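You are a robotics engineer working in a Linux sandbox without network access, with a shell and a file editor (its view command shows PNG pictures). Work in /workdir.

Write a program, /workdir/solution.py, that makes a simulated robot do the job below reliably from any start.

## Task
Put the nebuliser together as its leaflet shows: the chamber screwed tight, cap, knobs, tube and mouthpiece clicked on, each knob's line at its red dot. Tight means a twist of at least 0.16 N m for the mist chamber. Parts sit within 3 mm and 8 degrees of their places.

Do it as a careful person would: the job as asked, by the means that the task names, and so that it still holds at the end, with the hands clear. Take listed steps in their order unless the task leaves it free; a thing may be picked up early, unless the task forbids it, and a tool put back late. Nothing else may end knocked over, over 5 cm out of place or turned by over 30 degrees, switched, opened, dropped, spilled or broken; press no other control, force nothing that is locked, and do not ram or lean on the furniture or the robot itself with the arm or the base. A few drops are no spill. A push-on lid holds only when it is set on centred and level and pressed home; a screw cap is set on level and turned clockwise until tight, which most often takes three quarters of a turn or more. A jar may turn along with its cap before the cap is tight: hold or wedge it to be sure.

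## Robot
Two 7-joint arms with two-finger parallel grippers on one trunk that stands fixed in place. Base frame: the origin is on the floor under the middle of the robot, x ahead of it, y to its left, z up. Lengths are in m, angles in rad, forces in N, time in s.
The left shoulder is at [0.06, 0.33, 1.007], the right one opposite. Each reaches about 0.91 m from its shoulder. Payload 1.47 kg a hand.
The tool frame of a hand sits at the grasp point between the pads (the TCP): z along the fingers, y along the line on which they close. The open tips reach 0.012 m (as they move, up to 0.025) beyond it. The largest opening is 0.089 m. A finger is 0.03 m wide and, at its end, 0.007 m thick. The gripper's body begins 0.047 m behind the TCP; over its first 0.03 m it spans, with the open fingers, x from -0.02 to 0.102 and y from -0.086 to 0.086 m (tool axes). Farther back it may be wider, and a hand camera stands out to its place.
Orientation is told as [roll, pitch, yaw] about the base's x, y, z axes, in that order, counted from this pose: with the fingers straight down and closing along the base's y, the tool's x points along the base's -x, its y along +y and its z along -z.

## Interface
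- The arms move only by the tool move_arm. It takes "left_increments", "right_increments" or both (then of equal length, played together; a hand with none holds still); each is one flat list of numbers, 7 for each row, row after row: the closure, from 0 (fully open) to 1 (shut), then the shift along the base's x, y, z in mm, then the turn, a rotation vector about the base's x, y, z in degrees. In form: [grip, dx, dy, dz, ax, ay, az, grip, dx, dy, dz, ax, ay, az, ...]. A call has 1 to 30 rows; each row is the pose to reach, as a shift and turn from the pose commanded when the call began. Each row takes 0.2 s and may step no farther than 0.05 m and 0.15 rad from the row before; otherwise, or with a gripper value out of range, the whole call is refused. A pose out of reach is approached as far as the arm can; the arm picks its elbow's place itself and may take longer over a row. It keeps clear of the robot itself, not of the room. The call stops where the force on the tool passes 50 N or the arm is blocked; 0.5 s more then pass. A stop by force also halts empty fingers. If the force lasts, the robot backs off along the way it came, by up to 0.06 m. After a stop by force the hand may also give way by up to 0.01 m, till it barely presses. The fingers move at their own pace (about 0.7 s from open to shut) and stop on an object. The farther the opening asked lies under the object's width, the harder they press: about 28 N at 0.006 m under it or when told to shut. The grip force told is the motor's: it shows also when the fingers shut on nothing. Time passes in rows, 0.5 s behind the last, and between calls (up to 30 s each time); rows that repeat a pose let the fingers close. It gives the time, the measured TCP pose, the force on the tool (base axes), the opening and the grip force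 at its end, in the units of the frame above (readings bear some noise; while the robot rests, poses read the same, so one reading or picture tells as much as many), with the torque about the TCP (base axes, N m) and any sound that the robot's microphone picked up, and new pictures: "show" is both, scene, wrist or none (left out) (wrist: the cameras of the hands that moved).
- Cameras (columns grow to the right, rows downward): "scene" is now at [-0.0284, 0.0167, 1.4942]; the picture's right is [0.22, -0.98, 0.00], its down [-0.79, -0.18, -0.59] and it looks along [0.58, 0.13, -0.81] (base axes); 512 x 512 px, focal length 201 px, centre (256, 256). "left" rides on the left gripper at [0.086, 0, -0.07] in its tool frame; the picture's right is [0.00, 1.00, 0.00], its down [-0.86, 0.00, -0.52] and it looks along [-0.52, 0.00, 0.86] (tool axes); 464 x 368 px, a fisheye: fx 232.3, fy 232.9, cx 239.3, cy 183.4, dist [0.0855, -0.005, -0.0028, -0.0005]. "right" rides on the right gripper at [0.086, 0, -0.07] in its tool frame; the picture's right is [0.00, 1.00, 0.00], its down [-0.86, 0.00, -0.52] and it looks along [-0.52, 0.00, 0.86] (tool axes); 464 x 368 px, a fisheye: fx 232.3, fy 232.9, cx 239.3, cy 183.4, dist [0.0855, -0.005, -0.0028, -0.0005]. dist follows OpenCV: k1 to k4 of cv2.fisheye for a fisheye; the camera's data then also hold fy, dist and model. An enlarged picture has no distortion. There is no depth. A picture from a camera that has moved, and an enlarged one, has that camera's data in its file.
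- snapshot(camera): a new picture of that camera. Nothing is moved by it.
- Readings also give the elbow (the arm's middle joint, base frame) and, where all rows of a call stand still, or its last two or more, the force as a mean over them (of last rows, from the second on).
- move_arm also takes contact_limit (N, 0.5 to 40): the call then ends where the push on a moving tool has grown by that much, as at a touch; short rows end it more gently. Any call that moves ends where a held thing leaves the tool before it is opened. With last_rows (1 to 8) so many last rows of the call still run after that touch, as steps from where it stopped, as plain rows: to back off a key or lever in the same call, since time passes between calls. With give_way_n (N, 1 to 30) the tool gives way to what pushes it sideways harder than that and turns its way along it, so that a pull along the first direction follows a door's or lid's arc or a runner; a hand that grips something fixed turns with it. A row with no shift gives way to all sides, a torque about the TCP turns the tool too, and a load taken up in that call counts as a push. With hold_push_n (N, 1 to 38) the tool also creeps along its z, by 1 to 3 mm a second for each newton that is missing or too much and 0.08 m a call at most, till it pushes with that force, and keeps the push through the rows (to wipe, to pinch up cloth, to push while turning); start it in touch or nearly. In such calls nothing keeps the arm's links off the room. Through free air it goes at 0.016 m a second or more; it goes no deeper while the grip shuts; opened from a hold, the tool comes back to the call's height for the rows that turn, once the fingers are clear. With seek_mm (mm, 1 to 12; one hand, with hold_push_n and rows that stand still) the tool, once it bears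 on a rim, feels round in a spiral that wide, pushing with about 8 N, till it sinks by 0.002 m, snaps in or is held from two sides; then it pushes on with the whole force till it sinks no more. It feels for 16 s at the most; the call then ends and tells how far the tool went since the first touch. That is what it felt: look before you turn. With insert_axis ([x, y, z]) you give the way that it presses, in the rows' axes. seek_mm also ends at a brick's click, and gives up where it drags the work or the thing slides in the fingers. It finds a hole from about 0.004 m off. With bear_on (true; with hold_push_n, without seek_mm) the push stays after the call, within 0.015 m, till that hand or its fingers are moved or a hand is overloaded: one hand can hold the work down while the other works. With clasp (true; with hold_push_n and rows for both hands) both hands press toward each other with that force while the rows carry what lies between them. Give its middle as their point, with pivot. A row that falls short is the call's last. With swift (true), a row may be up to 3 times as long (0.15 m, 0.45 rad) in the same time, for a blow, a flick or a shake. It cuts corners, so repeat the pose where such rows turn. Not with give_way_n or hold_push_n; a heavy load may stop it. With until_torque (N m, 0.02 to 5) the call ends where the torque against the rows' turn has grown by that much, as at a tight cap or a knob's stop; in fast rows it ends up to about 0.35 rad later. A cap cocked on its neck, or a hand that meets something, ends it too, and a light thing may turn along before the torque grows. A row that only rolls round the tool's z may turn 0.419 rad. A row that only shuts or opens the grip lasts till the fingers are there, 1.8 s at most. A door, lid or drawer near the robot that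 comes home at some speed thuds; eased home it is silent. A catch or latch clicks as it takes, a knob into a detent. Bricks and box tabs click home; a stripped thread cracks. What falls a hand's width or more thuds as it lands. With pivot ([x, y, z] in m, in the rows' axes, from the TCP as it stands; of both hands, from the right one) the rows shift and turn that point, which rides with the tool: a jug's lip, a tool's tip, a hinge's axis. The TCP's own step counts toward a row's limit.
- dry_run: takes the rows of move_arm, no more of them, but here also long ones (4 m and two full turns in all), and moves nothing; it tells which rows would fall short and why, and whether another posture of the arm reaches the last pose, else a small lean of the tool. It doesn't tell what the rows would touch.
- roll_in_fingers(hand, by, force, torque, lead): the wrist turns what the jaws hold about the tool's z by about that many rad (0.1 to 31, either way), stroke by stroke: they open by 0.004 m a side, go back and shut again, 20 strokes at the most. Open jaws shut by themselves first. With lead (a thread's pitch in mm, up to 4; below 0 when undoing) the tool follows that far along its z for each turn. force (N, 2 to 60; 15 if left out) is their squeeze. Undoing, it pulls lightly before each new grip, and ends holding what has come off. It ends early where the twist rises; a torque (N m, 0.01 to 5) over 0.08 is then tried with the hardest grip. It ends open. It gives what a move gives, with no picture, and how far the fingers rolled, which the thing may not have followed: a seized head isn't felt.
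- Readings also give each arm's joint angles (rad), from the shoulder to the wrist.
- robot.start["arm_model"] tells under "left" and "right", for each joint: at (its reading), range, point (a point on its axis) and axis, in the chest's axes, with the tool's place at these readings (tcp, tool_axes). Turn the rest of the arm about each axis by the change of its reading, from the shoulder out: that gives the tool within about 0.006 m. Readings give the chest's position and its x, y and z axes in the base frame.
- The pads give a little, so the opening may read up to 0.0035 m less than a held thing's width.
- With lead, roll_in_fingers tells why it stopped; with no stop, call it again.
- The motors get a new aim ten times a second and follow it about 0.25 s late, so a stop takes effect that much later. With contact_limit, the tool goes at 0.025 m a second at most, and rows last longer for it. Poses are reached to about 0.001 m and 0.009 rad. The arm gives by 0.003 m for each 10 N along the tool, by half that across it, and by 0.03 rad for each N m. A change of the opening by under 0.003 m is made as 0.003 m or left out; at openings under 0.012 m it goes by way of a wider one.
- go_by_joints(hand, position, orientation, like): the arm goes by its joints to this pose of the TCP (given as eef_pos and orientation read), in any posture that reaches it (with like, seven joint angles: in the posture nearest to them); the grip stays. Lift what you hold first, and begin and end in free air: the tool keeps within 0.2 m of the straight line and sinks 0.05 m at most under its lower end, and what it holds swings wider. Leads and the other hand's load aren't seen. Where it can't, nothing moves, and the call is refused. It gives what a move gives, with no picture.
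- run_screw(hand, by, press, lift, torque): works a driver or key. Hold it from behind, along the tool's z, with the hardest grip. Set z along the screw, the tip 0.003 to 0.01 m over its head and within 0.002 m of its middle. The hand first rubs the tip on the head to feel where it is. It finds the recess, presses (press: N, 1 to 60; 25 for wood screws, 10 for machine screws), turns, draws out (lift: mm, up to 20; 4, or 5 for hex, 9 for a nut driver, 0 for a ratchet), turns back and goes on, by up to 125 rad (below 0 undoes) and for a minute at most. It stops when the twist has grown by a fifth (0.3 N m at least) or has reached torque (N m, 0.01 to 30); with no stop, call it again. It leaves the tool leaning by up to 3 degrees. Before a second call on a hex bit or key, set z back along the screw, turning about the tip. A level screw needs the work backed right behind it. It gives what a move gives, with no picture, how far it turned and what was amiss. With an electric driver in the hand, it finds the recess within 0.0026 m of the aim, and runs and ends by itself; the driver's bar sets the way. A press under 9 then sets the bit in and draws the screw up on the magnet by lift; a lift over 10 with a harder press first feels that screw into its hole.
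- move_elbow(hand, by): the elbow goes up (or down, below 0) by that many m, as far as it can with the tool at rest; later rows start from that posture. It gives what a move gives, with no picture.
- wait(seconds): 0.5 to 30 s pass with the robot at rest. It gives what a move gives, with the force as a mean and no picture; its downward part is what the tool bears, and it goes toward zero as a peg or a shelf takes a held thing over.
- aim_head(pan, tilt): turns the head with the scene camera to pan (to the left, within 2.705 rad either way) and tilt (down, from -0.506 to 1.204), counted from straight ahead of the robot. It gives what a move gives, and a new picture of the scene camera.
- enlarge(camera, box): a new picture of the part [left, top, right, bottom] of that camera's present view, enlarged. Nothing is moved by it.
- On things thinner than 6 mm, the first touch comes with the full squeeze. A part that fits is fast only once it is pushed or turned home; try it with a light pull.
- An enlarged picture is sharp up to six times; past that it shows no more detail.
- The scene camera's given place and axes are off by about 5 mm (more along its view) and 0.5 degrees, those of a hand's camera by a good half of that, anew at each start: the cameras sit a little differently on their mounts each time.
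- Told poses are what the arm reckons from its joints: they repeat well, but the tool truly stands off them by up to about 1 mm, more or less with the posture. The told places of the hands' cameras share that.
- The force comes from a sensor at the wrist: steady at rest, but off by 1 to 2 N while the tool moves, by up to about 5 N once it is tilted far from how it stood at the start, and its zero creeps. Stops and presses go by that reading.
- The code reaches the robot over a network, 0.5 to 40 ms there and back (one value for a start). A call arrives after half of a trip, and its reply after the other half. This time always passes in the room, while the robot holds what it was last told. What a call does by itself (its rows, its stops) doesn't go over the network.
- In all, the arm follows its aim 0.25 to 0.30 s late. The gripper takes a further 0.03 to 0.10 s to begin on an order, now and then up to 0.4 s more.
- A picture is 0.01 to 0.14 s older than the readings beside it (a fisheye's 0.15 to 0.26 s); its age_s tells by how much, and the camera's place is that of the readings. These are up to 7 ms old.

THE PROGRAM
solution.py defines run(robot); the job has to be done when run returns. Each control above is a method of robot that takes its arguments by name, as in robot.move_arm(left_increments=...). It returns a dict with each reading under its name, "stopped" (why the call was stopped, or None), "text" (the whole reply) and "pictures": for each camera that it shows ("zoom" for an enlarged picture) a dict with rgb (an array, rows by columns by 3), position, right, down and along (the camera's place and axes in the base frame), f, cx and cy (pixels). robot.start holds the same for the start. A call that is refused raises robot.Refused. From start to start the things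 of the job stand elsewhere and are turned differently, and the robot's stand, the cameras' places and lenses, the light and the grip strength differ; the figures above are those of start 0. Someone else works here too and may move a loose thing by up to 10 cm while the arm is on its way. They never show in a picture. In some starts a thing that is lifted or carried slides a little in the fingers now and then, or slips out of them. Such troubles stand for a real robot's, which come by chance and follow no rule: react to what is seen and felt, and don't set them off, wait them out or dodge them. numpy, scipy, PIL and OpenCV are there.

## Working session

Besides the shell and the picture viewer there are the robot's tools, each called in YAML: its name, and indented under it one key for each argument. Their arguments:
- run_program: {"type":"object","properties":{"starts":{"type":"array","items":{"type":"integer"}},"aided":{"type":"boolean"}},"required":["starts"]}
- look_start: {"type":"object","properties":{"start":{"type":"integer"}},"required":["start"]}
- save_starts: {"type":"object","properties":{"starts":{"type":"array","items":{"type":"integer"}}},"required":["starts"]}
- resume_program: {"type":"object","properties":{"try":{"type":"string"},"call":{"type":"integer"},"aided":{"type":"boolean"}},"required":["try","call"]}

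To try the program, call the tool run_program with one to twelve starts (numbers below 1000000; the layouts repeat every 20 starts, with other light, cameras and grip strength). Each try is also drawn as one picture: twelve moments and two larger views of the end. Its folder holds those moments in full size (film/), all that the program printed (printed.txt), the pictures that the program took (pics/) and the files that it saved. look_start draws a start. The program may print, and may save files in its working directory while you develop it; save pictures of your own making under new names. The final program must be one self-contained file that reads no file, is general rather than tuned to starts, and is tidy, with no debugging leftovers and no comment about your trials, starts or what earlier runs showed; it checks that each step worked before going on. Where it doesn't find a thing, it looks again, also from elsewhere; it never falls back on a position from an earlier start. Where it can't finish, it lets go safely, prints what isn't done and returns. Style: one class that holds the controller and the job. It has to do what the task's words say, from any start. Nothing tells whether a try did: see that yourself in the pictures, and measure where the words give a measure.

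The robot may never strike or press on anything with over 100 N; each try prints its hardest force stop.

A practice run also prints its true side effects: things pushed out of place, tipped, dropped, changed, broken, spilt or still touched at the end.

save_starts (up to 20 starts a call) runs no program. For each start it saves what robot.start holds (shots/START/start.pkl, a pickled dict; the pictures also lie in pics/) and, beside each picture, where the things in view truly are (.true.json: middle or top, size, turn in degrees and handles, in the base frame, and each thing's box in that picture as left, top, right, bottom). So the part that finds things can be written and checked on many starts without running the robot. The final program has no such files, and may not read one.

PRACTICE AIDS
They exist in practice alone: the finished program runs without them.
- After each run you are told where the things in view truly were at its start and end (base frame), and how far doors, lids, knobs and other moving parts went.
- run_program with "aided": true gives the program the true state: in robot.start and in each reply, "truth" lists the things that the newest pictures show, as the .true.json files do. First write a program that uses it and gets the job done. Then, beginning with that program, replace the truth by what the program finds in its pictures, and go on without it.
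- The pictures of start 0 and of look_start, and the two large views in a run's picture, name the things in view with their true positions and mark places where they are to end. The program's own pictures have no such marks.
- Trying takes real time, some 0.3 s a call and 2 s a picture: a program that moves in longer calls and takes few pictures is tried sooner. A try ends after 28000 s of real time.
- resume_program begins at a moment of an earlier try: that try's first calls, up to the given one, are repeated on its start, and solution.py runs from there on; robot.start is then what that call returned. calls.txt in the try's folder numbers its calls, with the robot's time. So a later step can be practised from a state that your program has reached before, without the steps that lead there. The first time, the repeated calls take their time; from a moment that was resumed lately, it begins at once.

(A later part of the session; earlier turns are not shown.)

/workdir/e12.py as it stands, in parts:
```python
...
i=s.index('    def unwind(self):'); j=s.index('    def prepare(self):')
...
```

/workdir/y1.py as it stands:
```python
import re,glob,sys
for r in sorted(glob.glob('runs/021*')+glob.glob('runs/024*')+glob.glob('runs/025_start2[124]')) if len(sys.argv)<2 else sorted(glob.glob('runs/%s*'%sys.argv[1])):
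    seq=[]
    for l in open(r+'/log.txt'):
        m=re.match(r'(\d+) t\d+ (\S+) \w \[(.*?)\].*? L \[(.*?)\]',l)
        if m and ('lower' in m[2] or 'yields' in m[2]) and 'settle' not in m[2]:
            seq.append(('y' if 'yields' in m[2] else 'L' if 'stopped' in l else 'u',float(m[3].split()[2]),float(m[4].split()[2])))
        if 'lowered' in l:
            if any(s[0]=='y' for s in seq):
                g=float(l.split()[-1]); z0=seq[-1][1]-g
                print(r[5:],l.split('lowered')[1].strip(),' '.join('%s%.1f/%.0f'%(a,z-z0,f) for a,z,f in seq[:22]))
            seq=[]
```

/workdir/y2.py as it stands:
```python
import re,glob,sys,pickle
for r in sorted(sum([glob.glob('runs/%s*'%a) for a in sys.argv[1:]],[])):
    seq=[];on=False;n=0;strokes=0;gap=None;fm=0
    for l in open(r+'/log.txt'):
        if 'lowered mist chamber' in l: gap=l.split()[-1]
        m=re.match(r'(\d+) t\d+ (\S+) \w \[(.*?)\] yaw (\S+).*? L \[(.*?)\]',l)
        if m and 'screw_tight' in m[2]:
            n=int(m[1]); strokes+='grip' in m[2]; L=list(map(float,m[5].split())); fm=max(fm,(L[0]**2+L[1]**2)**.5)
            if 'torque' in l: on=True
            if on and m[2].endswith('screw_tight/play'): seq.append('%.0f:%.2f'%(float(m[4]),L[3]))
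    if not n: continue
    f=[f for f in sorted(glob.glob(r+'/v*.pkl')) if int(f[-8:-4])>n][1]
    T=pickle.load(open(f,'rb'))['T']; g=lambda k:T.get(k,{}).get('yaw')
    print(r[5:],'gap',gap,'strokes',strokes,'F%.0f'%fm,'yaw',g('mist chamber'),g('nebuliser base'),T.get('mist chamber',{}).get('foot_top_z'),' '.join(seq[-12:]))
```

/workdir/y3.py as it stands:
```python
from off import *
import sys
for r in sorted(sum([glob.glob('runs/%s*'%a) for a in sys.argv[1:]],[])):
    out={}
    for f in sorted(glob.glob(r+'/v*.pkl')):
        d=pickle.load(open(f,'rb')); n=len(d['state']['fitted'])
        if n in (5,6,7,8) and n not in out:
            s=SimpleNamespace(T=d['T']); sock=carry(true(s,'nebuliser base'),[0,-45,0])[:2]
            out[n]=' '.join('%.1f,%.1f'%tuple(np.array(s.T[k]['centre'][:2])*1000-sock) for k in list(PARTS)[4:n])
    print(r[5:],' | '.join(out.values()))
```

```bash
cd /workdir && sed -n 520,925p src/c_job.py; cat src/z_run.py src/z_dev.py
```

```text
        ray = unit((guess[:3, 3] - view.pose[:3, 3]) * [1, 1, 0])
        covers = self.covers(item) + [(BASE, self.base)]
        pose, _ = best_pose(view, item.shape, [guess], grid(reach, 0.5, np.cross(ray, UP), UP), covers)
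        slack = np.zeros((6, 3))
        slack[:3, 0], slack[:3, 1], slack[3:, 2] = np.cross(ray, UP), UP, 0.03 * self.tool()[:3, 1]
        return fit_pose([view], item.shape, pose, slack, covers, windows=(0.8, 0.6, 0.5, 0.4))

    def check_hold(self):
        """See whether the held part has slid or turned in the fingers, and note how it sits now."""
        def refined(guess, least):
            seen, clear = self.seen_from_side(side, item, guess, 4)
            step = step_between(guess, seen)
            if clear > 0.5 and max(np.linalg.norm(step[3:]) / 0.016, abs(step[2])) > least:
                guess = raised(tipped(guess, carry(guess, [0, 0, 0.7 * item.height]), step[3:]), step[2])
            seen, share = self.seen_from_above(own, item, guess)
            return seen if share > 0.35 else guess, share + clear

        item, tool = self.held, self.tool()
        pose = tool @ self.hold
        own, side = self.look_at(item, pose), self.look_at(item, pose, 25, OTHER[self.hand])
        shifts = grid(12, 0.5, turn("z", heading(tool))[:, 0], UP)
        angles = np.linspace(-0.45, 0.45, 19)
        guesses = [tipped(pose, carry(pose, [0, 0, item.pinch + 4]), angle * tool[:3, 1]) for angle in angles]
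        leeway = np.ones((7, 15))
        scores = np.array([match(own, item.gripped, guess, shifts)
                           + cv2.dilate(match(side, item.gripped, guess, shifts).reshape(49, 49), leeway).ravel()
                           for guess in guesses])
        scores -= 0.01 * np.linalg.norm(shifts, axis=1) + 0.3 * abs(angles)[:, None]
        angle, shift = np.unravel_index(scores.argmax(), scores.shape)
        (kept, kept_merit), (slid, slid_merit) = refined(pose, 2.5), refined(frame(shifts[shift]) @ guesses[angle], 0)
        self.hold = np.linalg.inv(tool) @ (slid if slid_merit > kept_merit + 0.25 else kept)

    def find_base(self):
        """Look widely for the base, with the parts on it, after it may have been moved."""
        view = self.look_at_base(110)
        whole = BASE + [piece for item in self.fitted for piece in placed(item.shape, item.seat)]
        covers = [(PARTS[name].shape, pose) for name, pose in self.loose.items()]
        guesses = [self.base @ frame(axes=turn("z", angle)) for angle in range(-44, 45, 2)]
        pose, _ = best_pose(view, whole, guesses, grid(110, 2), covers)
        pose, share = fit_pose([view], whole, pose, [2, 2, 0, 0, 0, 0.03], covers)
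        if share > 0.35:
            self.base = pose

    def find_seat(self, item):
        """Look at the base, and at the part that takes this one, for the exact seat."""
        view = self.look_at_base()
        pose = self.match_base(view, 8, 0)
        if pose is None:
            self.find_base()
            raise Trouble("the base is not where it was")
        ray = carry(pose @ item.seat, [0, 0, item.entry]) - view.pose[:3, 3]
        self.base = frame(ray * (self.base[2, 3] - pose[2, 3]) / ray[2]) @ pose
        if not item.mate:
            return self.seat(item)
        mate = PARTS[item.mate]
        pose, share = self.seen_from_above(self.look_at(mate, self.seat(mate)), mate, self.seat(mate))
        if share < 0.4:
            raise Trouble(f"the {mate.name} is not in its place")
        return frame(pose[:3, 3] - self.seat(mate)[:3, 3]) @ self.seat(item)

    # Taking and putting down

    def awkwardness(self, hand, tool, item, opening):
        """How bad a tool pose is for the arm, its wrist and the room around the hand, and how like one that failed."""
        points, wrist = carry(tool, hand_points(opening)), carry(tool, [WRIST])
        ahead, _, above = carry(np.linalg.inv(self.board), wrist[0])
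        if min(np.hypot(min(0, ahead + BOARD_HALF[0] + 45), max(0, above)), self.clearance(wrist, item)) < WRIST_RADIUS:
            return np.inf
        strain, aside = abs(self.strain(tool, hand)), abs(self.aside(tool, hand))
        room = min(self.clearance(points, item), self.before_leaflet(points))
        unlike = [np.linalg.norm(step_between(tool, other) / np.repeat([20, 0.5], 3)) for other in self.mishaps]
        return ((strain / 8) ** 2 + max(0, strain - 35) ** 2 / 4 + (aside / 40) ** 2 + max(0, aside - 150) ** 2
                + max(0, 6 - room) ** 2 / 2 + 40 * np.exp(-np.square(unlike)).sum())

    def choose_grasp(self, item, pose):
        """The cost, hand and tool pose of the grasp that best suits both taking the part and setting it on."""
        choices = []
        for bearing, tilt in product(range(-120, 121, 10), (20, 27, 34)):
            off_axis = abs(wrapped(bearing - heading(pose), 180))
            take = leaning(carry(pose, [0, 0, item.pinch]), bearing, tilt, item.width)
            put = leaning(carry(self.seat(item), [0, 0, item.pinch]), bearing + self.spin(item, pose), tilt, item.width)
            for hand in SIDES:
                cost = (self.awkwardness(hand, take, item, item.width + 20)
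                        + self.awkwardness(hand, put, item, item.width + 12)
                        + tilt / 10 + (item.period == 180) * max(0, 38 - off_axis) + (hand != self.hand))
                choices.append((cost, hand, take))
        return cheapest(choices)

    def choose_turnover(self, item, pose):
        """The cost, hand, tool pose and form of the grasp that best takes a part to put it down nearer to upright."""
        choices = [(np.inf, None, None, None)]
        for flaw, form, take in pinches(item, pose):
            cost, hand = min((flaw + self.awkwardness(hand, take, item, form.width + 20), hand) for hand in SIDES)
            if cost < cheapest(choices)[0]:
                hold = np.linalg.inv(take) @ squared(item, pose, take)
                left = min((slant(put @ hold) for put in landings(form, hold)), default=np.inf)
                choices.append((cost + left / 3 + abs(tilt_of(take) - 20) / 30, hand, take, form))
        return cheapest(choices)

    def effort(self, item, pose):
        """How hard it is to get a part from this pose onto its seat."""
        if slant(pose) < 5:
            return self.choose_grasp(item, pose)[0]
        return TOO_AWKWARD + self.choose_turnover(item, pose)[0]

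    def approach(self, item, pose, take):
        """Bring the fingers over a part, open and ready to go down to the tool pose."""
        tips = carry(take, hand_points(item.width))[:, 2].min()
        self.travel(raised(take, highest(item, pose) + 17 - tips), item.width + 20)

    def take(self, item, pose, take):
        """Lower the fingers to the tool pose and close them on the part."""
        self.move(raised(take, self.tool()[2, 3] - 8 - take[2, 3]), rest=1)
        if self.move(take, contact_limit=5, rest=1):
            if self.tool()[2, 3] > take[2, 3] + 4:
                self.mishaps.append(take)
                raise Trouble(f"the fingers met something at the {item.name}")
            take = raised(self.tool(), 1.5)
        self.settle(take, 0.6)
        self.grip(item, pose)

    def grip(self, item, pose):
        self.tare()
        for _ in range(3):
            if not self.move(opening=item.width - item.squeeze, rest=2):
                break
        if not self.grips() or self.reading("grip_width") * 1000 > item.width + 4:
            raise Trouble(f"the fingers did not get hold of the {item.name}")
        self.held, self.hold = item, np.linalg.inv(self.tool()) @ pose
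        self.loose.pop(item.name, None)

    def pick(self, item, pose, take):
        """Take hold of a part with the tool pose, after a last look at it, and see how it sits in the fingers."""
        self.approach(item, pose, take)
        seen = self.measure(item)
        take = frame(seen[:3, 3] - pose[:3, 3]) @ take
        pose = squared(item, seen, take)
        self.take(item, pose, take)
        seen, share = self.seen_from_above(self.look_at(item, pose), item, pose)
        self.hold = np.linalg.inv(self.tool()) @ (seen if share > 0.35 else pose)

    def release(self, lift):
        self.move(opening=self.let_go().width + 12, rest=1)
        self.move(raised(self.tool(), lift), pace=15, rest=3)

    def put_down(self):
        """Rest the held part on a free place at the board's front, upright if the wrist allows it."""
        item, choices = self.held, []
        puts = landings(item, self.hold) or [frame(axes=leaning(np.zeros(3), 0, 20, 0)[:3, :3], origin=30 * UP)]
        for bearing in range(-180, 180, 20):
            ways = []
            for put, y in product(puts, range(-200, 201, 50)):
                put = frame(carry(self.board, [-115, y, 0]), turn("z", bearing)) @ put
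                room = self.clearance(middle_of(item, put @ self.hold)[None]) - np.hypot(item.radius, item.height / 2)
                lean = slant(put @ self.hold)
                ways.append((self.awkwardness(self.hand, put, item, item.width + 12) + max(0, 40 - room) ** 2 / 30
                             + lean / 3 + abs(wrapped(lean, 90)), put))
            choices.append(cheapest(ways))
        choices = sorted(choices, key=lambda choice: choice[0])[:10]
        _, put = cheapest([(cost + self.effort(item, put @ self.hold), put) for cost, put in choices])
        self.travel(raised(put, 18))
        self.tare()
        self.move(raised(put, -4), pace=2, contact_limit=2.5)
        self.release(item.height + 20)

    def rearrange(self, item, pose):
        """Take a part that lies or stands badly and put it down better."""
        cost, hand, take, form = self.choose_turnover(item, pose)
        if cost > 500:
            raise Trouble(f"the {item.name} lies where the hands cannot take it")
        self.park()
        self.hand = hand
        self.pick(form, pose, take)
        self.lift(25)
        self.put_down()
        self.park()

    # Fitting

    def gap(self, seat):
        """How high the held part is above the seat."""
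        return (self.tool() @ self.hold)[2, 3] - seat[2, 3]

    def over(self, seat, height):
        """The tool pose that holds the part this high above the seat, upright and facing the right way."""
        turned = heading(self.tool() @ self.hold) - heading(seat) + self.spin(self.held, self.tool() @ self.hold)
        return raised(seat, height) @ frame(axes=turn("z", turned)) @ np.linalg.inv(self.hold)

    def lower(self, seat):
        """Lower the held part, stepping off any rim that it meets; tells whether it got to the seat."""
        item, aim = self.held, seat[:3, 3] * LEVEL
        for _ in range(8):
            self.tare()
            for _ in range(5):
                self.move(raised(self.tool(), -3 - self.gap(seat)), pace=2, contact_limit=3)
                stall = self.gap(seat)
                if stall < item.proud + 2.5:
                    return True
                if not self.yields(seat):
                    break
            foot = (self.tool() @ self.hold)[:3, 3]
            rim = unit(np.cross(UP, self.torque(foot))) * bool(item.ease) * (-1 if item.inner else 1)
            aim = (aim + foot * LEVEL + 1.5 * unit(rim + aim - foot * LEVEL)) / 2
            self.unload()
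            if stall < item.proud + min(0.18 * item.entry, 5):
                return True
            self.move(raised(self.tool(), 3), pace=3)
            above = self.over(frame(aim - seat[:3, 3] * LEVEL) @ seat, stall + 2.5)
            self.move(above, rest=1)
            self.settle(above)
        return False

    def yields(self, seat):
        """Whether the held part goes down further under a gentle push."""
        stall = self.gap(seat)
        for push in range(4, self.held.ease + 1, 4):
            self.bear(push)
            if self.gap(seat) < stall - 1.2:
                return True
        return False

    def set_on(self, item):
        """Carry the held part to its seat and lower it until it rests there."""
        for _ in range(3 if item.ease else 1):
            above = self.over(self.seat(item), item.entry + 22)
            self.travel(frame(turn("z", heading(above)) @ [-30 - item.radius, 0, 0]) @ above)
            self.watch(item)
            seat = self.find_seat(item)
            self.move(self.over(seat, item.entry + 22))
            if self.move(self.over(seat, item.entry + 8), contact_limit=4, rest=3):
                self.move(raised(self.tool(), 8), rest=3)
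            self.check_hold()
            self.move(self.over(seat, item.entry + 3), rest=1)
            self.settle(self.over(seat, item.entry + 3))
            if self.lower(seat):
                return
            self.lift(item.entry + 22 - self.gap(seat))
        raise Trouble(f"the {item.name} does not go on")

    def lift(self, height):
        """Raise the held part, but let go of one that is stuck."""
        if self.move(raised(self.tool(), height), pace=5, contact_limit=7):
            self.move(raised(self.tool(), -3), pace=2)
            item = self.held
            self.release(item.height)
            raise Trouble(f"the {item.name} does not come up")

    def press_home(self, item, pose):
        """Press on the part's top with the fingertips, harder and harder, until it clicks."""
        away = self.tool()
        touch = fingertips_on(carry(pose, [0, 0, item.height]), heading(away))
        ready = raised(touch, item.proud + 6)
        self.move(raised(ready, 11), ready, opening=7, rest=4)
        self.settle(ready, 0.8)
        self.tare()
        self.move(raised(touch, -4), pace=2, contact_limit=3)
        for _ in range(20):
            if self.fast or self.load()[2] > HARDEST_PRESS or self.tool()[2, 3] < touch[2, 3] - 5:
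                break
            self.bear(self.load()[2] + 4, touch)
        self.unload()
        self.move(raised(self.tool(), 12), pace=12)
        self.move(away, opening=item.width + 30, rest=3)
        if not self.fast:
            raise Trouble(f"the {item.name} does not click")

    def screw_tight(self, item):
        """Turn the held chamber clockwise, stroke by stroke, until it is tight."""
        def twist():
            return self.torque(centre)[2]

        centre = (self.tool() @ self.hold)[:3, 3] * LEVEL + self.seat(item)[:3, 3] * UP
        first = 40 - 30 * SIDES[self.hand]
        for stroke in range(16):
            self.bear(6 if stroke < 2 else 3)
            angles = np.arange(5, heading(self.tool()) - first + 81, 5)
            if self.move(*[swung(self.tool(), centre, -angle) for angle in angles], until_torque=0.16) or twist() > 0.2:
                while twist() < TIGHT and heading(self.tool()) > first - 88:
                    self.move(swung(self.tool(), centre, -2 if twist() < 0.35 else -1), rest=2)
            if twist() >= TIGHT:
                self.move(swung(self.tool(), centre, 1.8 * twist()), rest=1)
                self.unload()
                self.fast = True
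                return
            self.unload()
            self.move(opening=self.let_go().width + 12)
            point = centre + UP * (item.pinch + 3)
            way = [leaning(point, bearing, 27, item.width) for bearing in np.linspace(heading(self.tool()), first, 14)]
            self.move(*way, rest=3)
            pose, share = self.seen_from_above(self.look_at(item, self.left_at), item, self.left_at)
            pose = pose if share > 0.35 else self.left_at
            shift = (pose[:3, 3] - centre) * LEVEL
            centre, self.base = centre + shift, frame(shift) @ self.base
            self.settle(frame(shift) @ way[-1], 0.6)
            self.grip(item, pose)
        raise Trouble(f"the {item.name} does not get tight")

    def inspect(self, item, gap):
        """Check from above and from the side that the part sits on its seat; returns its pose there."""
        seat = self.seat(item)
        side, clear = self.seen_from_side(self.look_at(item, seat, 25, OTHER[self.hand]), item, seat, 8)
        pose, share = self.seen_from_above(self.look_at(item, seat), item, raised(seat, gap))
        pose = raised(pose, -gap)
        if share < 0.3 or not self.sits(item, raised(pose, (clear > 0.5) * (side - seat)[2, 3]), gap + 3):
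            raise Trouble(f"the {item.name} does not sit right")
        return pose

    def make_ready(self, item):
        """Find a part, and turn or move it until it can be taken to its seat; returns its pose."""
        pose = self.find(item)
        for _ in range(4):
            if self.sits(item, pose, item.proud + 3.5) or self.effort(item, pose) < TOO_AWKWARD:
                break
            self.rearrange(item, pose)
            pose = self.find(item)
            if slant(pose) < 5:
                break
        if slant(pose) >= 5:
            raise Trouble(f"the {item.name} does not stand up")
        return pose

    def fit(self, item):
        """Make one attempt at a step of the leaflet, from wherever the last one has left the part."""
        pose = self.make_ready(item)
        seated = self.sits(item, pose, item.proud + 3.5)
        if seated and (self.fast or not (item.clicks or item.screws)):
            return
        _, hand, take = self.choose_grasp(item, pose)
        self.use(hand)
        if seated or (pose[1, 3] - self.seat(item)[1, 3]) * SIDES[hand] > 60:
            self.watch(item)
        else:
            self.send_idle_hand(self.rest_pose(OTHER[hand]))
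        if seated and item.clicks:
            self.approach(item, pose, take)
        else:
            self.pick(item, pose, take)
            if not seated:
                self.lift(20 + item.entry * (apart(pose, self.seat(item)) < 5))
                self.fast = False
                self.set_on(item)
            if item.screws:
                self.screw_tight(item)
            self.unload()
            self.release(item.height - item.pinch + 30)
        if item.clicks and not self.fast:
            self.press_home(item, self.inspect(item, item.proud))
        self.inspect(item, 0)

    # The job

    def park(self):
        for self.hand in (self.hand, OTHER[self.hand]):
            if self.board is not None:
                self.hover(self.rest_pose(self.hand))
            self.unwind(self.rest_pose(self.hand))

    def prepare(self):
        """Find the base and the parts, and bring the two arms and their cameras to agree on them."""
        self.park()
        self.spot_base()
        for hand in SIDES:
            self.use(hand)
            base = self.calibrate()
            if hand == "left":
                self.base, self.board = base, base @ BOARD
            self.offsets[hand] += self.base[:3, 3] - base[:3, 3]
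            self.survey(carry(self.board, [0, 160 * SIDES[hand], 0]))

    def recover(self):
        """Get the hands empty and clear of the work."""
        if self.held:
            self.lift(20)
            self.put_down()
        else:
            self.move(opening=self.reading("grip_width") * 1000 + 10)
        self.park()

    def attempt(self, step, *arguments):
        """Try a step until it works; tells whether it did."""
        for count in range(ATTEMPTS):
            try:
                if count:
                    self.recover()
                step(*arguments)
                return True
            except (Trouble, self.robot.Refused) as trouble:
                print(f"Trouble: {trouble}.")
        return False

    def run(self):
        if self.attempt(self.prepare):
            for item in self.to_do():
                self.fast, self.left_at, self.mishaps = False, None, []
                if not self.attempt(self.fit, item):
                    break
                self.loose.pop(item.name, None)
                self.fitted.append(item)
        self.attempt(self.recover)
        if self.to_do():
            print("Not fitted:", ", ".join(item.name for item in self.to_do()))
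        else:
            print("The nebuliser is put together.")


def run(robot):
    Assembler(robot).run()

import pickle, time, traceback, base64, zlib
np.set_printoptions(precision=2, suppress=True, linewidth=200)
D = None; LIMIT = 1150
SAID = []
def fmt(p): return '%s yaw %.1f sl %.1f' % (np.round(p[:3, 3], 2), heading(p), slant(p))
def log(*a):
    with open('log.txt', 'a') as f: print(*a, file=f)
_fit = fit_pose
def fit_pose(views, shape, guess, slack, covers=(), **k):
    pose, share = _fit(views, shape, guess, slack, covers, **k)
    who = traceback.extract_stack()[-2].name
    names = ['nebuliser base'] if shape is BASE or shape[0] is BASE[0] else [n for n, p in PARTS.items() if p.shape is shape or p.gripped is shape]
    name = min(names, key=lambda n: np.linalg.norm(np.array(D.T[n]['centre']) * 1000 - pose[:3, 3]) if n in D.T else 0) if names else '?'
    t = D.T.get(name)
    log('   fit', D.n, who, name, '%.2f' % share, fmt(pose), 'step', step_between(guess, pose) * [1, 1, 1, 57, 57, 57], t and ('TRUE', t['centre'][:2], t['foot_top_z'][0], t['yaw'] + 90, t['tilt']))
    v = views[-1]; im = cv2.resize(v.rgb.astype(np.uint8), None, fx=2, fy=2)
    for u in [u for u in outline(v, shape, pose, 1.5, covers)[1] if sample(v.open, u[None])[0]]: cv2.circle(im, tuple(np.rint((u * 2 + .5) * 8).astype(int)), 10, (255, 0, 255), -1, cv2.LINE_AA, 3)
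    cv2.imwrite('d%04d_%s.jpg' % (D.n, who), cv2.resize(im, None, fx=.5, fy=.5, interpolation=cv2.INTER_AREA)[:, :, ::-1])
    return pose, share
class Dev(Assembler):
    n = 0
    def call(s, control, **a):
        r = Assembler.call(s, control, **a); s.n += 1
        if s.n > LIMIT: raise RuntimeError('dev limit')
        for x in r.get('truth') or []: s.T[x['name']] = x
        who = '/'.join(f.name for f in traceback.extract_stack()[-5:-1] if f.name not in ('run', 'move', 'fit'))
        if 'left_eef_pos' in r:
            extra = {k: v for k, v in r.items() if not k.startswith(('left_', 'right_', 'chest', 'head', 'stopped')) and 'allow' not in k and 'so far' not in k and k not in ('t', 'text', 'pictures', 'truth')}
            log(s.n, 't%.0f' % r['t'], who, s.hand[0], fmt(s.tool()), 'L', s.load()[[0, 1, 2, 5]], 'w %.1f %.0f' % (s.reading('grip_width') * 1000, s.reading('finger_force')), (r['stopped'] or '')[:150], extra or '')
        elif control == 'enlarge':
            p = dict(r['pictures']['zoom']); p['rgb'] = cv2.imencode('.png', p['rgb'])[1]
            pickle.dump(dict(pic=p, who=who, T=s.T, state=s.dump()), open('v%04d.pkl' % s.n, 'wb'))
        if s.held and r.get('truth') is not None and s.held.name in s.T:
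            t = s.T[s.held.name]; log('      held', s.n, 't%.1f' % s.state['t'], 'off', np.round(np.array(t['centre']) * 1000 - carry(s.tool() @ s.hold, [0, 0, s.held.height / 2]), 1) if s.hold is not None else '', 'tilt', t['tilt'], 'yaw', t['yaw'] + 90, 'seen' if s.held.name in [x['name'] for x in r['truth']] else 'stale')
        return r
    def dump(s):
        d = {k: v for k, v in vars(s).items() if k not in ('robot', 'lenses', 'T', 'state', 'n')}
        d['fitted'] = [i.name for i in s.fitted]; d['held'] = s.held and s.held.name
        d['state'] = {k: v for k, v in s.state.items() if k.startswith(('left_', 'right_'))}
        return d
    def fit(s, item):
        log('=====', item.name, 'after call', s.n); pickle.dump(s.dump(), open('s%04d.pkl' % s.n, 'wb'))
        try: return Assembler.fit(s, item)
        except Trouble as e:
            log('!!!!! TROUBLE', e); SAID.append(str(e))
            if SAID.count(str(e)) > (0 if 'be seen' in str(e) else 4): raise RuntimeError('dev stop: ' + str(e))
            raise
    def spot_base(s):
        Assembler.spot_base(s)
        c = project(make_view(s.state['pictures']['scene']), carry(s.board, [290, 0, 130])).astype(int)
        cv2.imwrite('leaflet.jpg', s.call('enlarge', camera='scene', box=[*(c - 55).tolist(), *(c + 55).tolist()])['pictures']['zoom']['rgb'][:, :, ::-1])
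    def calibrate(s):
        b = Assembler.calibrate(s); log('   calib', s.hand, fmt(b), step_between(np.eye(4), s.mounts[s.hand]) * [1, 1, 1, 57, 57, 57]); return b
    def lower(s, seat):
        r = Assembler.lower(s, seat); log('   lowered', s.held.name, r, 'gap %.1f' % s.gap(seat)); return r
    def prepare(s):
        if not RESUME: Assembler.prepare(s)
    def examine(s, item, *a):
        global fit_pose
        keep, fit_pose = fit_pose, _fit
        pose, share = Assembler.examine(s, item, *a); fit_pose = keep; vars(s).pop('dbg', 0)
        log('   examine', s.n, item.name, middle_of(item, pose), 'sl %.0f dir %.0f share %.2f' % (slant(pose), bearing_of(pose[:3, 2]), share), s.T.get(item.name, {}).get('centre'), s.T.get(item.name, {}).get('tilt'))
        return pose, share
    def pick(s, item, pose, take):
        log('   pick', s.n, item.name, s.hand, 'w', item.width, fmt(pose), 'bearing %.0f tilt %.0f effort %.0f' % (heading(take), tilt_of(take), s.effort(item, pose)))
        return Assembler.pick(s, item, pose, take)
    def survey(s, *a, **k):
        f = Assembler.survey(s, *a, **k); log('   survey', {n: np.round(p[:2, 3]).tolist() + [round(slant(p))] for n, p in f.items()}); return f
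def run(robot):
    global D
    extra = 0
    if RESUME:
        if 'left_eef_pos' not in robot.start: robot.start = robot.wait(seconds=0.5); extra += 1
        robot.start['pictures'] = {h: robot.snapshot(camera=h)['pictures'][h] for h in SIDES}; extra += 2
    D = s = Dev(robot); s.T = {}; s.n = extra
    if RESUME:
        d = pickle.loads(zlib.decompress(base64.b64decode(RESUME))); d.pop('state'); s.n += d.pop('at')
        vars(s).update(d); s.fitted = [PARTS[n] for n in s.fitted]; s.held = s.held and PARTS[s.held]
    try: (globals().get('experiment') or Dev.run)(s)
    finally: print('END t', s.state['t'], 'calls', s.n, 'fitted', len(s.fitted))
```

run_program:
  starts: [40,41,43,46]
  aided: true

```text
start 40: the program ran to its end; ended at 2484 s after 937 calls; force stops 0; side effects: none; picture: runs/027_start40/film.png
truly, at the start (base frame, m): nebuliser base middle [0.679, 0.019, 0.785], turned -90.0 degrees; cup holder ring middle [0.585, 0.169, 0.758], turned -90.0 degrees; medicine cup middle [0.586, 0.254, 0.766], turned -90.0 degrees; green baffle middle [0.67, 0.169, 0.773], turned -90.0 degrees; air filter middle [0.668, -0.131, 0.761], turned -90.0 degrees; mist chamber middle [0.691, 0.253, 0.791], turned -90.0 degrees; ribbed tube middle [0.755, 0.173, 0.782], turned -90.0 degrees; mouthpiece middle [0.748, -0.132, 0.775], turned -90.0 degrees; filter cap middle [0.668, -0.201, 0.763], turned -90.0 degrees; mist knob middle [0.588, -0.131, 0.759], turned -90.0 degrees; timer knob middle [0.588, -0.201, 0.759], turned -90.0 degrees; plaster pack middle [0.565, 0.42, 0.748], turned -87.0 degrees; gauze pack middle [0.64, 0.415, 0.748], turned -94.0 degrees; nebuliser parts board middle [0.669, 0.019, 0.751], turned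 -90.0 degrees; ointment pack middle [0.715, 0.42, 0.748], turned -88.0 degrees
truly, at the end (base frame, m): nebuliser base middle [0.68, 0.018, 0.785], turned -90.0 degrees; cup holder ring middle [0.68, -0.026, 0.821], turned -91.0 degrees; medicine cup middle [0.68, -0.027, 0.822], turned 13.0 degrees; green baffle middle [0.679, -0.027, 0.832], turned -90.0 degrees; air filter middle [0.707, 0.068, 0.813], turned -91.0 degrees; mist chamber middle [0.679, -0.027, 0.843], turned 40.0 degrees; ribbed tube middle [0.679, -0.027, 0.898], turned -65.0 degrees; mouthpiece middle [0.679, -0.027, 0.939], turned -90.0 degrees; filter cap middle [0.708, 0.068, 0.816], turned -90.0 degrees; mist knob middle [0.654, 0.082, 0.812], turned -90.0 degrees; timer knob middle [0.654, 0.036, 0.812], turned -90.0 degrees; folded green t-shirt middle [0.661, -0.425, 0.771], turned -89.0 degrees; gauze pack middle [0.64, 0.415, 0.748], turned -94.0 degrees; folded green t-shirt middle [0.66, -0.434, 0.75], turned -91.0 degrees; plaster pack middle [0.565, 0.42, 0.748], turned -87.0 degrees; ointment pack middle [0.715, 0.42, 0.748], turned -88.0 degrees
Trouble: injected drop of timer knob.
Trouble: injected drop of medicine cup.
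Trouble: the fingers met something at the medicine cup.
Trouble: the fingers met something at the medicine cup.
Trouble: injected drop of mist chamber.
Trouble: injected drop of ribbed tube.
The nebuliser is put together.
END t 2484.1 calls 937 fitted 10

start 41: the program ran to its end; ended at 2228 s after 862 calls; force stops 0; side effects: none; picture: runs/027_start41/film.png
truly, at the start (base frame, m): nebuliser base middle [0.684, 0.032, 0.785], turned -91.0 degrees; cup holder ring middle [0.59, 0.183, 0.758], turned -91.0 degrees; medicine cup middle [0.591, 0.268, 0.766], turned -91.0 degrees; green baffle middle [0.675, 0.182, 0.773], turned -91.0 degrees; air filter middle [0.672, -0.118, 0.761], turned -91.0 degrees; mist chamber middle [0.696, 0.267, 0.791], turned -91.0 degrees; ribbed tube middle [0.76, 0.186, 0.782], turned -91.0 degrees; mouthpiece middle [0.752, -0.118, 0.775], turned -91.0 degrees; filter cap middle [0.672, -0.188, 0.763], turned -91.0 degrees; mist knob middle [0.592, -0.117, 0.759], turned -91.0 degrees; timer knob middle [0.592, -0.187, 0.759], turned -91.0 degrees; plaster pack middle [0.565, 0.42, 0.748], turned -87.0 degrees; gauze pack middle [0.64, 0.415, 0.748], turned -94.0 degrees; folded green t-shirt middle [0.661, -0.425, 0.771], turned -89.0 degrees; nebuliser parts board middle [0.674, 0.032, 0.751], turned -91.0 degrees
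truly, at the end (base frame, m): nebuliser base middle [0.683, 0.032, 0.785], turned -92.0 degrees; cup holder ring middle [0.682, -0.013, 0.821], turned -95.0 degrees; medicine cup middle [0.683, -0.013, 0.822], turned -92.0 degrees; green baffle middle [0.682, -0.013, 0.832], turned -19.0 degrees; air filter middle [0.712, 0.081, 0.813], turned -92.0 degrees; mist chamber middle [0.681, -0.013, 0.843], turned -92.0 degrees; ribbed tube middle [0.681, -0.013, 0.898], turned -90.0 degrees; mouthpiece middle [0.681, -0.013, 0.939], turned -91.0 degrees; filter cap middle [0.712, 0.081, 0.816], turned -92.0 degrees; mist knob middle [0.659, 0.097, 0.812], turned -92.0 degrees; timer knob middle [0.657, 0.051, 0.812], turned -92.0 degrees; folded green t-shirt middle [0.661, -0.425, 0.771], turned -89.0 degrees; gauze pack middle [0.64, 0.415, 0.748], turned -94.0 degrees; folded green t-shirt middle [0.66, -0.434, 0.75], turned -91.0 degrees; plaster pack middle [0.565, 0.42, 0.748], turned -87.0 degrees; ointment pack middle [0.715, 0.42, 0.748], turned -88.0 degrees
Trouble: injected drop of timer knob.
Trouble: the fingers met something at the timer knob.
Trouble: the fingers met something at the timer knob.
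Trouble: the timer knob slipped out of the fingers.
Trouble: injected drop of cup holder ring.
Trouble: injected drop of green baffle.
Trouble: injected drop of mouthpiece.
The nebuliser is put together.
END t 2227.9 calls 862 fitted 10

start 43: the program ran to its end; ended at 2032 s after 846 calls; force stops 0; side effects: none; picture: runs/027_start43/film.png
truly, at the start (base frame, m): nebuliser base middle [0.696, 0.025, 0.785], turned -87.0 degrees; cup holder ring middle [0.593, 0.17, 0.758], turned -87.0 degrees; medicine cup middle [0.589, 0.255, 0.766], turned -87.0 degrees; green baffle middle [0.678, 0.175, 0.773], turned -87.0 degrees; air filter middle [0.694, -0.125, 0.761], turned -87.0 degrees; mist chamber middle [0.694, 0.261, 0.791], turned -87.0 degrees; ribbed tube middle [0.763, 0.184, 0.782], turned -87.0 degrees; mouthpiece middle [0.773, -0.121, 0.775], turned -87.0 degrees; filter cap middle [0.697, -0.195, 0.763], turned -87.0 degrees; mist knob middle [0.614, -0.129, 0.759], turned -87.0 degrees; timer knob middle [0.617, -0.199, 0.759], turned -87.0 degrees; plaster pack middle [0.565, 0.42, 0.748], turned -87.0 degrees; gauze pack middle [0.64, 0.415, 0.748], turned -94.0 degrees; nebuliser parts board middle [0.686, 0.025, 0.751], turned -87.0 degrees
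truly, at the end (base frame, m): nebuliser base middle [0.696, 0.025, 0.785], turned -87.0 degrees; cup holder ring middle [0.698, -0.019, 0.821], turned -88.0 degrees; medicine cup middle [0.698, -0.018, 0.822], turned -173.0 degrees; green baffle middle [0.698, -0.018, 0.832], turned -80.0 degrees; air filter middle [0.721, 0.077, 0.813], turned -87.0 degrees; mist chamber middle [0.699, -0.019, 0.843], turned -126.0 degrees; ribbed tube middle [0.699, -0.019, 0.898], turned -84.0 degrees; mouthpiece middle [0.699, -0.019, 0.939], turned -86.0 degrees; filter cap middle [0.721, 0.077, 0.816], turned -86.0 degrees; mist knob middle [0.667, 0.088, 0.812], turned -87.0 degrees; timer knob middle [0.669, 0.042, 0.812], turned -84.0 degrees; folded green t-shirt middle [0.661, -0.425, 0.771], turned -89.0 degrees; gauze pack middle [0.64, 0.415, 0.748], turned -94.0 degrees; folded green t-shirt middle [0.66, -0.433, 0.75], turned -91.0 degrees; plaster pack middle [0.565, 0.42, 0.748], turned -87.0 degrees; ointment pack middle [0.715, 0.42, 0.748], turned -88.0 degrees
Trouble: the mist knob does not sit right.
Trouble: the mist knob does not sit right.
Trouble: injected drop of timer knob.
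Trouble: injected drop of medicine cup.
Trouble: the medicine cup does not sit right.
Trouble: injected drop of green baffle.
Trouble: injected drop of mist chamber.
Trouble: the ribbed tube does not sit right.
The nebuliser is put together.
END t 2032.3 calls 846 fitted 10

start 46: the program ran to its end; ended at 2363 s after 893 calls; force stops 0; side effects: none; picture: runs/027_start46/film.png
truly, at the start (base frame, m): nebuliser base middle [0.685, 0.03, 0.785], turned -92.0 degrees; cup holder ring middle [0.595, 0.184, 0.758], turned -92.0 degrees; medicine cup middle [0.598, 0.269, 0.766], turned -92.0 degrees; green baffle middle [0.68, 0.181, 0.773], turned -92.0 degrees; air filter middle [0.67, -0.119, 0.761], turned -92.0 degrees; mist chamber middle [0.703, 0.265, 0.791], turned -92.0 degrees; ribbed tube middle [0.765, 0.183, 0.782], turned -92.0 degrees; mouthpiece middle [0.75, -0.122, 0.775], turned -92.0 degrees; filter cap middle [0.667, -0.189, 0.763], turned -92.0 degrees; mist knob middle [0.59, -0.116, 0.759], turned -92.0 degrees; timer knob middle [0.587, -0.186, 0.759], turned -92.0 degrees; plaster pack middle [0.565, 0.42, 0.748], turned -87.0 degrees
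truly, at the end (base frame, m): nebuliser base middle [0.685, 0.03, 0.785], turned -93.0 degrees; cup holder ring middle [0.683, -0.015, 0.821], turned -95.0 degrees; medicine cup middle [0.683, -0.015, 0.822], turned -93.0 degrees; green baffle middle [0.683, -0.015, 0.832], turned -93.0 degrees; air filter middle [0.715, 0.079, 0.813], turned 77.0 degrees; mist chamber middle [0.683, -0.015, 0.843], turned -92.0 degrees; ribbed tube middle [0.683, -0.015, 0.898], turned -112.0 degrees; mouthpiece middle [0.683, -0.015, 0.94], turned -92.0 degrees; filter cap middle [0.715, 0.079, 0.816], turned -92.0 degrees; mist knob middle [0.662, 0.095, 0.812], turned -93.0 degrees; timer knob middle [0.66, 0.049, 0.812], turned -91.0 degrees; folded green t-shirt middle [0.661, -0.425, 0.771], turned -89.0 degrees; gauze pack middle [0.64, 0.415, 0.748], turned -94.0 degrees; folded green t-shirt middle [0.66, -0.433, 0.75], turned -91.0 degrees; plaster pack middle [0.565, 0.42, 0.748], turned -87.0 degrees; ointment pack middle [0.715, 0.42, 0.748], turned -88.0 degrees
Trouble: injected drop of air filter.
Trouble: the air filter is not where it was.
Trouble: injected drop of cup holder ring.
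Trouble: injected drop of ribbed tube.
Trouble: injected drop of mouthpiece.
The nebuliser is put together.
END t 2363.2 calls 893 fitted 10
```

```bash
cd /workdir && python3 -c "
import cv2,numpy as np,glob
ims=[cv2.imread(f) for f in sorted(glob.glob('runs/027*/leaflet.jpg'))]
print([i.shape for i in ims])
cv2.imwrite('/tmp/l.png',np.vstack([np.hstack(ims[:2]),np.hstack(ims[2:])]))"; python3 y1.py 027; python3 y2.py 027; python3 y3.py 027
```

```text
[(512, 512, 3), (512, 512, 3), (512, 512, 3), (512, 512, 3)]
027_start40 mouthpiece True gap 5.6 L10.5/0 y10.3/4 y9.7/7 y5.6/7 L5.6/0
027_start41 mist chamber True gap 8.4 L16.0/1 y12.4/-0 L8.4/0
027_start41 mouthpiece True gap 6.9 L11.1/0 y10.8/3 y9.7/7 L6.9/-4
027_start43 filter cap True gap 1.9 L8.6/1 y8.6/3 y8.6/8 u11.4/0 u10.7/-0 L8.7/0 y5.2/0 L1.9/1
027_start43 mist knob True gap 4.3 L11.5/0 y9.0/1 L6.5/-0 y5.0/1 L4.3/-0
027_start43 timer knob True gap 1.4 L9.7/-0 y6.3/1 L1.4/1
027_start43 cup holder ring True gap 2.2 L7.2/0 y7.2/3 y6.1/6 u10.1/-0 u10.3/-0 L5.8/0 y5.8/3 y5.7/8 u7.9/-0 u8.3/0 L5.0/-0 y3.0/2 L2.2/1
027_start43 medicine cup True gap 4.9 L4.8/0 y4.9/3 y4.9/8
027_start43 ribbed tube True gap 4.6 L12.2/-0 y9.8/1 L5.5/-1 y4.8/3 y4.7/7 u9.2/0 u8.2/-1 L7.5/-1 y5.9/2 L5.2/1 y5.1/3 y4.6/7
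027_start43 mouthpiece True gap 5.9 L12.7/0 y11.2/3 L10.1/1 y10.5/4 y9.8/7 y5.8/8 L5.9/1
027_start46 timer knob True gap 1.8 L10.2/-0 y6.0/0 L1.8/1
027_start46 cup holder ring True gap 1.0 L2.7/1 y2.9/3 y0.9/7 L1.0/0
027_start46 mouthpiece True gap 5.6 L10.3/0 y10.1/4 y9.0/8 L5.6/1
027_start40 gap 8.4 strokes 9 F8 yaw 40.0 -90.0 [0.803, 0.883] -9:-0.24 -10:0.30 -12:0.30 -14:0.28 -16:0.53 -16:0.05
027_start41 gap 8.4 strokes 9 F7 yaw -92.0 -92.0 [0.803, 0.883] -13:-0.24 -14:0.23 -16:0.25 -18:0.25 -20:0.27 -22:0.24 -23:0.73 -23:0.03
027_start43 gap 8.6 strokes 9 F6 yaw -126.0 -87.0 [0.803, 0.883] 36:-0.19 35:0.25 33:0.27 31:0.27 29:0.27 27:0.30 25:0.34 24:0.44 24:0.04
027_start46 gap 8.5 strokes 9 F4 yaw -92.0 -93.0 [0.803, 0.883] -6:-0.21 -8:0.24 -10:0.23 -12:0.28 -13:0.28 -16:0.29 -18:0.30 -19:0.74 -19:0.06
027_start40 0.0,0.0 | 1.0,1.0 1.0,1.0 | 1.0,1.0 0.0,0.0 0.0,0.0 | 0.0,1.0 0.0,0.0 0.0,0.0 -1.0,0.0
027_start41 0.8,-0.0 | 1.8,-0.0 1.8,-0.0 | 1.8,-0.0 2.8,-1.0 1.8,-0.0 | 0.6,-0.0 1.6,-0.0 0.6,-0.0 -0.4,-0.0
027_start43 -1.4,0.9 | -1.4,0.9 -0.4,0.9 | -0.4,0.9 -0.4,1.9 -0.4,1.9 | -0.4,0.9 0.6,1.9 0.6,1.9 0.6,-0.1
027_start46 -1.4,-0.0 | -0.4,-0.0 0.6,-1.0 | -0.4,-0.0 -0.4,-1.0 -0.4,-1.0 | 0.4,-0.1 0.4,-0.1 0.4,-0.1 0.4,-0.1
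```

View /tmp/l.png

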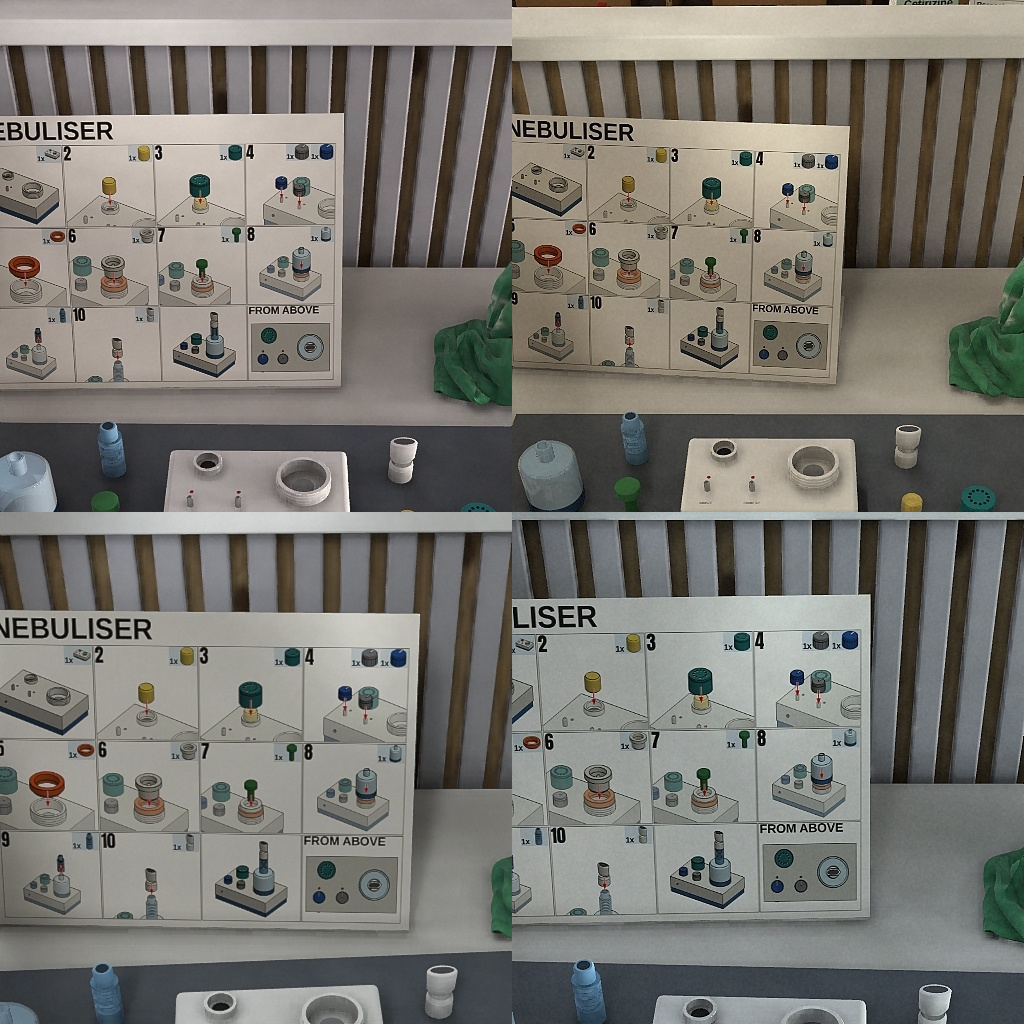

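```bash
cd /workdir && grep -n "calib" runs/027_start43/log.txt | cut -c1-220; grep -n "TROUBLE\|=====" runs/027_start43/log.txt | cut -c1-120; grep "calib " runs/02[67]_start*/log.txt | cut -c1-200
```

```text
4:6 t15 calibrate/calibrate/play l [640.3  11.3 874.3] yaw 10.0 sl 160.2 L [-0.4  -0.3   0.4   0.01] w 88.7 0  
6:8 t24 calibrate/calibrate/play l [670.2  43.1 874.9] yaw -30.3 sl 142.0 L [-0.8   0.    0.6   0.03] w 88.7 0  
8:10 t32 calibrate/calibrate/play l [684.8  77.  874.7] yaw -69.8 sl 154.9 L [-0.1  0.1  0.2  0. ] w 88.7 0  
10:12 t41 calibrate/calibrate/play l [625.5  69.6 873.9] yaw -30.0 sl 169.9 L [-0.3  -0.3   0.2   0.01] w 88.7 0  
12:14 t50 calibrate/feel_base/play l [718.7  29.2 865.8] yaw -20.3 sl 155.3 L [-0.4  -0.3   0.5   0.02] w 6.5 0  
13:15 t53 calibrate/feel_base/play l [719.4  29.8 832. ] yaw -19.8 sl 155.2 L [-0.7  -0.1   0.9   0.01] w 6.5 0 stopped in row 16 (left hand): the force on the tool changed by as much as was asked; the commanded pose now
14:16 t54 calibrate/feel_base/play l [718.8  29.3 882.2] yaw -19.9 sl 154.9 L [ 0.1  -0.4   1.    0.01] w 6.5 0  
15:   calib left [695.96  25.17 750.88] yaw 3.2 sl 0.0 [ 1.26  0.5  -0.38  0.22 -0.02 -0.12]
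19:20 t69 calibrate/calibrate/play r [631.2  36.7 875.2] yaw -10.1 sl 160.2 L [-0.4  -0.1   0.1   0.03] w 88.7 0  
21:22 t78 calibrate/calibrate/play r [661.    4.7 875.9] yaw 29.9 sl 141.9 L [-0.3   0.1   0.   -0.01] w 88.7 0  
23:24 t88 calibrate/calibrate/play r [676.2 -28.5 875.6] yaw 70.0 sl 154.9 L [-0.1   0.   -0.4  -0.01] w 88.7 0  
25:26 t98 calibrate/calibrate/play r [615.4 -21.3 874.4] yaw 30.0 sl 169.9 L [-0.4   0.1  -0.1  -0.01] w 88.7 0  
27:28 t107 calibrate/feel_base/play r [716.2  33.7 865.5] yaw 20.1 sl 155.3 L [-0.1   0.   -0.4   0.01] w 7.5 0  
28:29 t111 calibrate/feel_base/play r [716.4  33.8 831.9] yaw 20.1 sl 155.3 L [-0.3   0.1   0.6  -0.01] w 7.5 0 stopped in row 17 (right hand): the force on the tool changed by as much as was asked; the commanded pose no
29:30 t112 calibrate/feel_base/play r [716.6  33.2 881.7] yaw 20.0 sl 154.9 L [-0.2 -0.1 -0.1  0. ] w 7.5 0  
30:   calib right [695.17  24.69 751.04] yaw 2.5 sl 0.0 [ 1.35 -1.44 -4.91  0.23  0.32  0.34]
34:===== air filter after call 32
71:===== filter cap after call 54
150:===== mist knob after call 103
209:!!!!! TROUBLE the mist knob does not sit right
215:===== mist knob after call 142
276:!!!!! TROUBLE the mist knob does not sit right
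282:===== mist knob after call 197
294:===== timer knob after call 212
313:!!!!! TROUBLE injected drop of timer knob
319:===== timer knob after call 231
393:===== cup holder ring after call 288
480:===== medicine cup after call 337
497:!!!!! TROUBLE injected drop of medicine cup
503:===== medicine cup after call 354
597:!!!!! TROUBLE the medicine cup does not sit right
603:===== medicine cup after call 435
614:===== green baffle after call 449
634:!!!!! TROUBLE injected drop of green baffle
640:===== green baffle after call 469
695:===== mist chamber after call 509
712:!!!!! TROUBLE injected drop of mist chamber
718:===== mist chamber after call 526
983:===== ribbed tube after call 710
1079:!!!!! TROUBLE the ribbed tube does not sit right
1085:===== ribbed tube after call 774
1096:===== mouthpiece after call 788
runs/026_start30/log.txt:   calib left [697.    37.58 749.94] yaw 1.9 sl 0.0 [-2.98 -1.3  -6.06 -0.03 -0.14  0.16]
runs/026_start30/log.txt:   calib right [699.2   36.81 753.59] yaw 2.1 sl 0.0 [ 1.39 -1.02  3.97  0.05  0.29 -0.35]
runs/026_start32/log.txt:   calib left [682.27  26.3  750.24] yaw 2.5 sl 0.0 [-2.59 -0.92  4.93  0.17 -0.14 -0.09]
runs/026_start32/log.txt:   calib right [682.81  25.96 751.37] yaw 2.2 sl 0.0 [ 1.4  -0.08 -6.58  0.12  0.05  0.1 ]
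runs/026_start34/log.txt:   calib left [684.75  17.14 751.61] yaw 0.3 sl 0.0 [-3.12  1.49 -5.07 -0.08 -0.1   0.07]
runs/026_start34/log.txt:   calib right [683.7   16.12 750.84] yaw 0.4 sl 0.0 [-1.25 -3.28  2.27  0.16  0.04 -0.16]
runs/026_start35/log.txt:   calib left [686.24  23.09 751.18] yaw 1.7 sl 0.0 [ 0.59 -0.89  2.79  0.14 -0.08  0.05]
runs/026_start35/log.txt:   calib right [686.3   22.57 751.18] yaw 1.6 sl 0.0 [ 2.19 -3.49  2.37  0.08  0.16  0.12]
runs/026_start37/log.txt:   calib left [689.31  36.97 750.95] yaw 0.1 sl 0.0 [-0.22  3.41 -0.17 -0.16  0.07  0.01]
runs/026_start37/log.txt:   calib right [688.37  36.88 750.08] yaw -0.2 sl 0.0 [-2.55 -4.89 -0.32 -0.04 -0.12  0.27]
runs/026_start38/log.txt:   calib left [680.38  15.15 750.69] yaw 1.5 sl 0.0 [-0.93  2.12  6.55 -0.06 -0.01 -0.24]
runs/026_start38/log.txt:   calib right [680.82  14.76 751.27] yaw 1.4 sl 0.0 [-2.54 -5.76 -2.25  0.03  0.04 -0.09]
runs/026_start53/log.txt:   calib left [692.06  14.   751.03] yaw 2.3 sl 0.0 [-1.29  2.44 -3.01 -0.01 -0.29 -0.02]
runs/026_start53/log.txt:   calib right [692.05  14.2  751.04] yaw 2.3 sl 0.0 [ 1.68 -0.87  3.79  0.23 -0.08  0.28]
runs/026_start59/log.txt:   calib left [683.22  39.42 750.97] yaw 0.9 sl 0.0 [ 1.89  1.43  4.14  0.05 -0.14 -0.12]
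runs/026_start59/log.txt:   calib right [682.71  39.18 751.01] yaw 0.9 sl 0.0 [ 2.56 -2.89 -1.36  0.18  0.13 -0.21]
runs/027_start40/log.txt:   calib left [678.06  18.09 750.15] yaw -0.5 sl 0.0 [-1.3  -0.63 -4.05  0.03 -0.11  0.21]
runs/027_start40/log.txt:   calib right [678.8   18.8  751.24] yaw -0.2 sl 0.0 [-0.33 -1.93  0.5   0.04  0.19 -0.24]
runs/027_start41/log.txt:   calib left [683.96  32.68 751.57] yaw -0.7 sl 0.0 [-0.56  1.79 -2.81  0.1  -0.11 -0.01]
runs/027_start41/log.txt:   calib right [684.36  31.82 751.13] yaw -1.0 sl 0.0 [-2.77 -3.41 -1.47  0.1  -0.11  0.36]
runs/027_start43/log.txt:   calib left [695.96  25.17 750.88] yaw 3.2 sl 0.0 [ 1.26  0.5  -0.38  0.22 -0.02 -0.12]
runs/027_start43/log.txt:   calib right [695.17  24.69 751.04] yaw 2.5 sl 0.0 [ 1.35 -1.44 -4.91  0.23  0.32  0.34]
runs/027_start46/log.txt:   calib left [684.7   30.29 750.73] yaw -2.0 sl 0.0 [-2.81 -2.28 -2.24  0.2  -0.07  0.14]
runs/027_start46/log.txt:   calib right [684.32  29.48 750.38] yaw -2.3 sl 0.0 [ 1.2  -1.34 -6.75  0.09  0.01  0.1 ]
```

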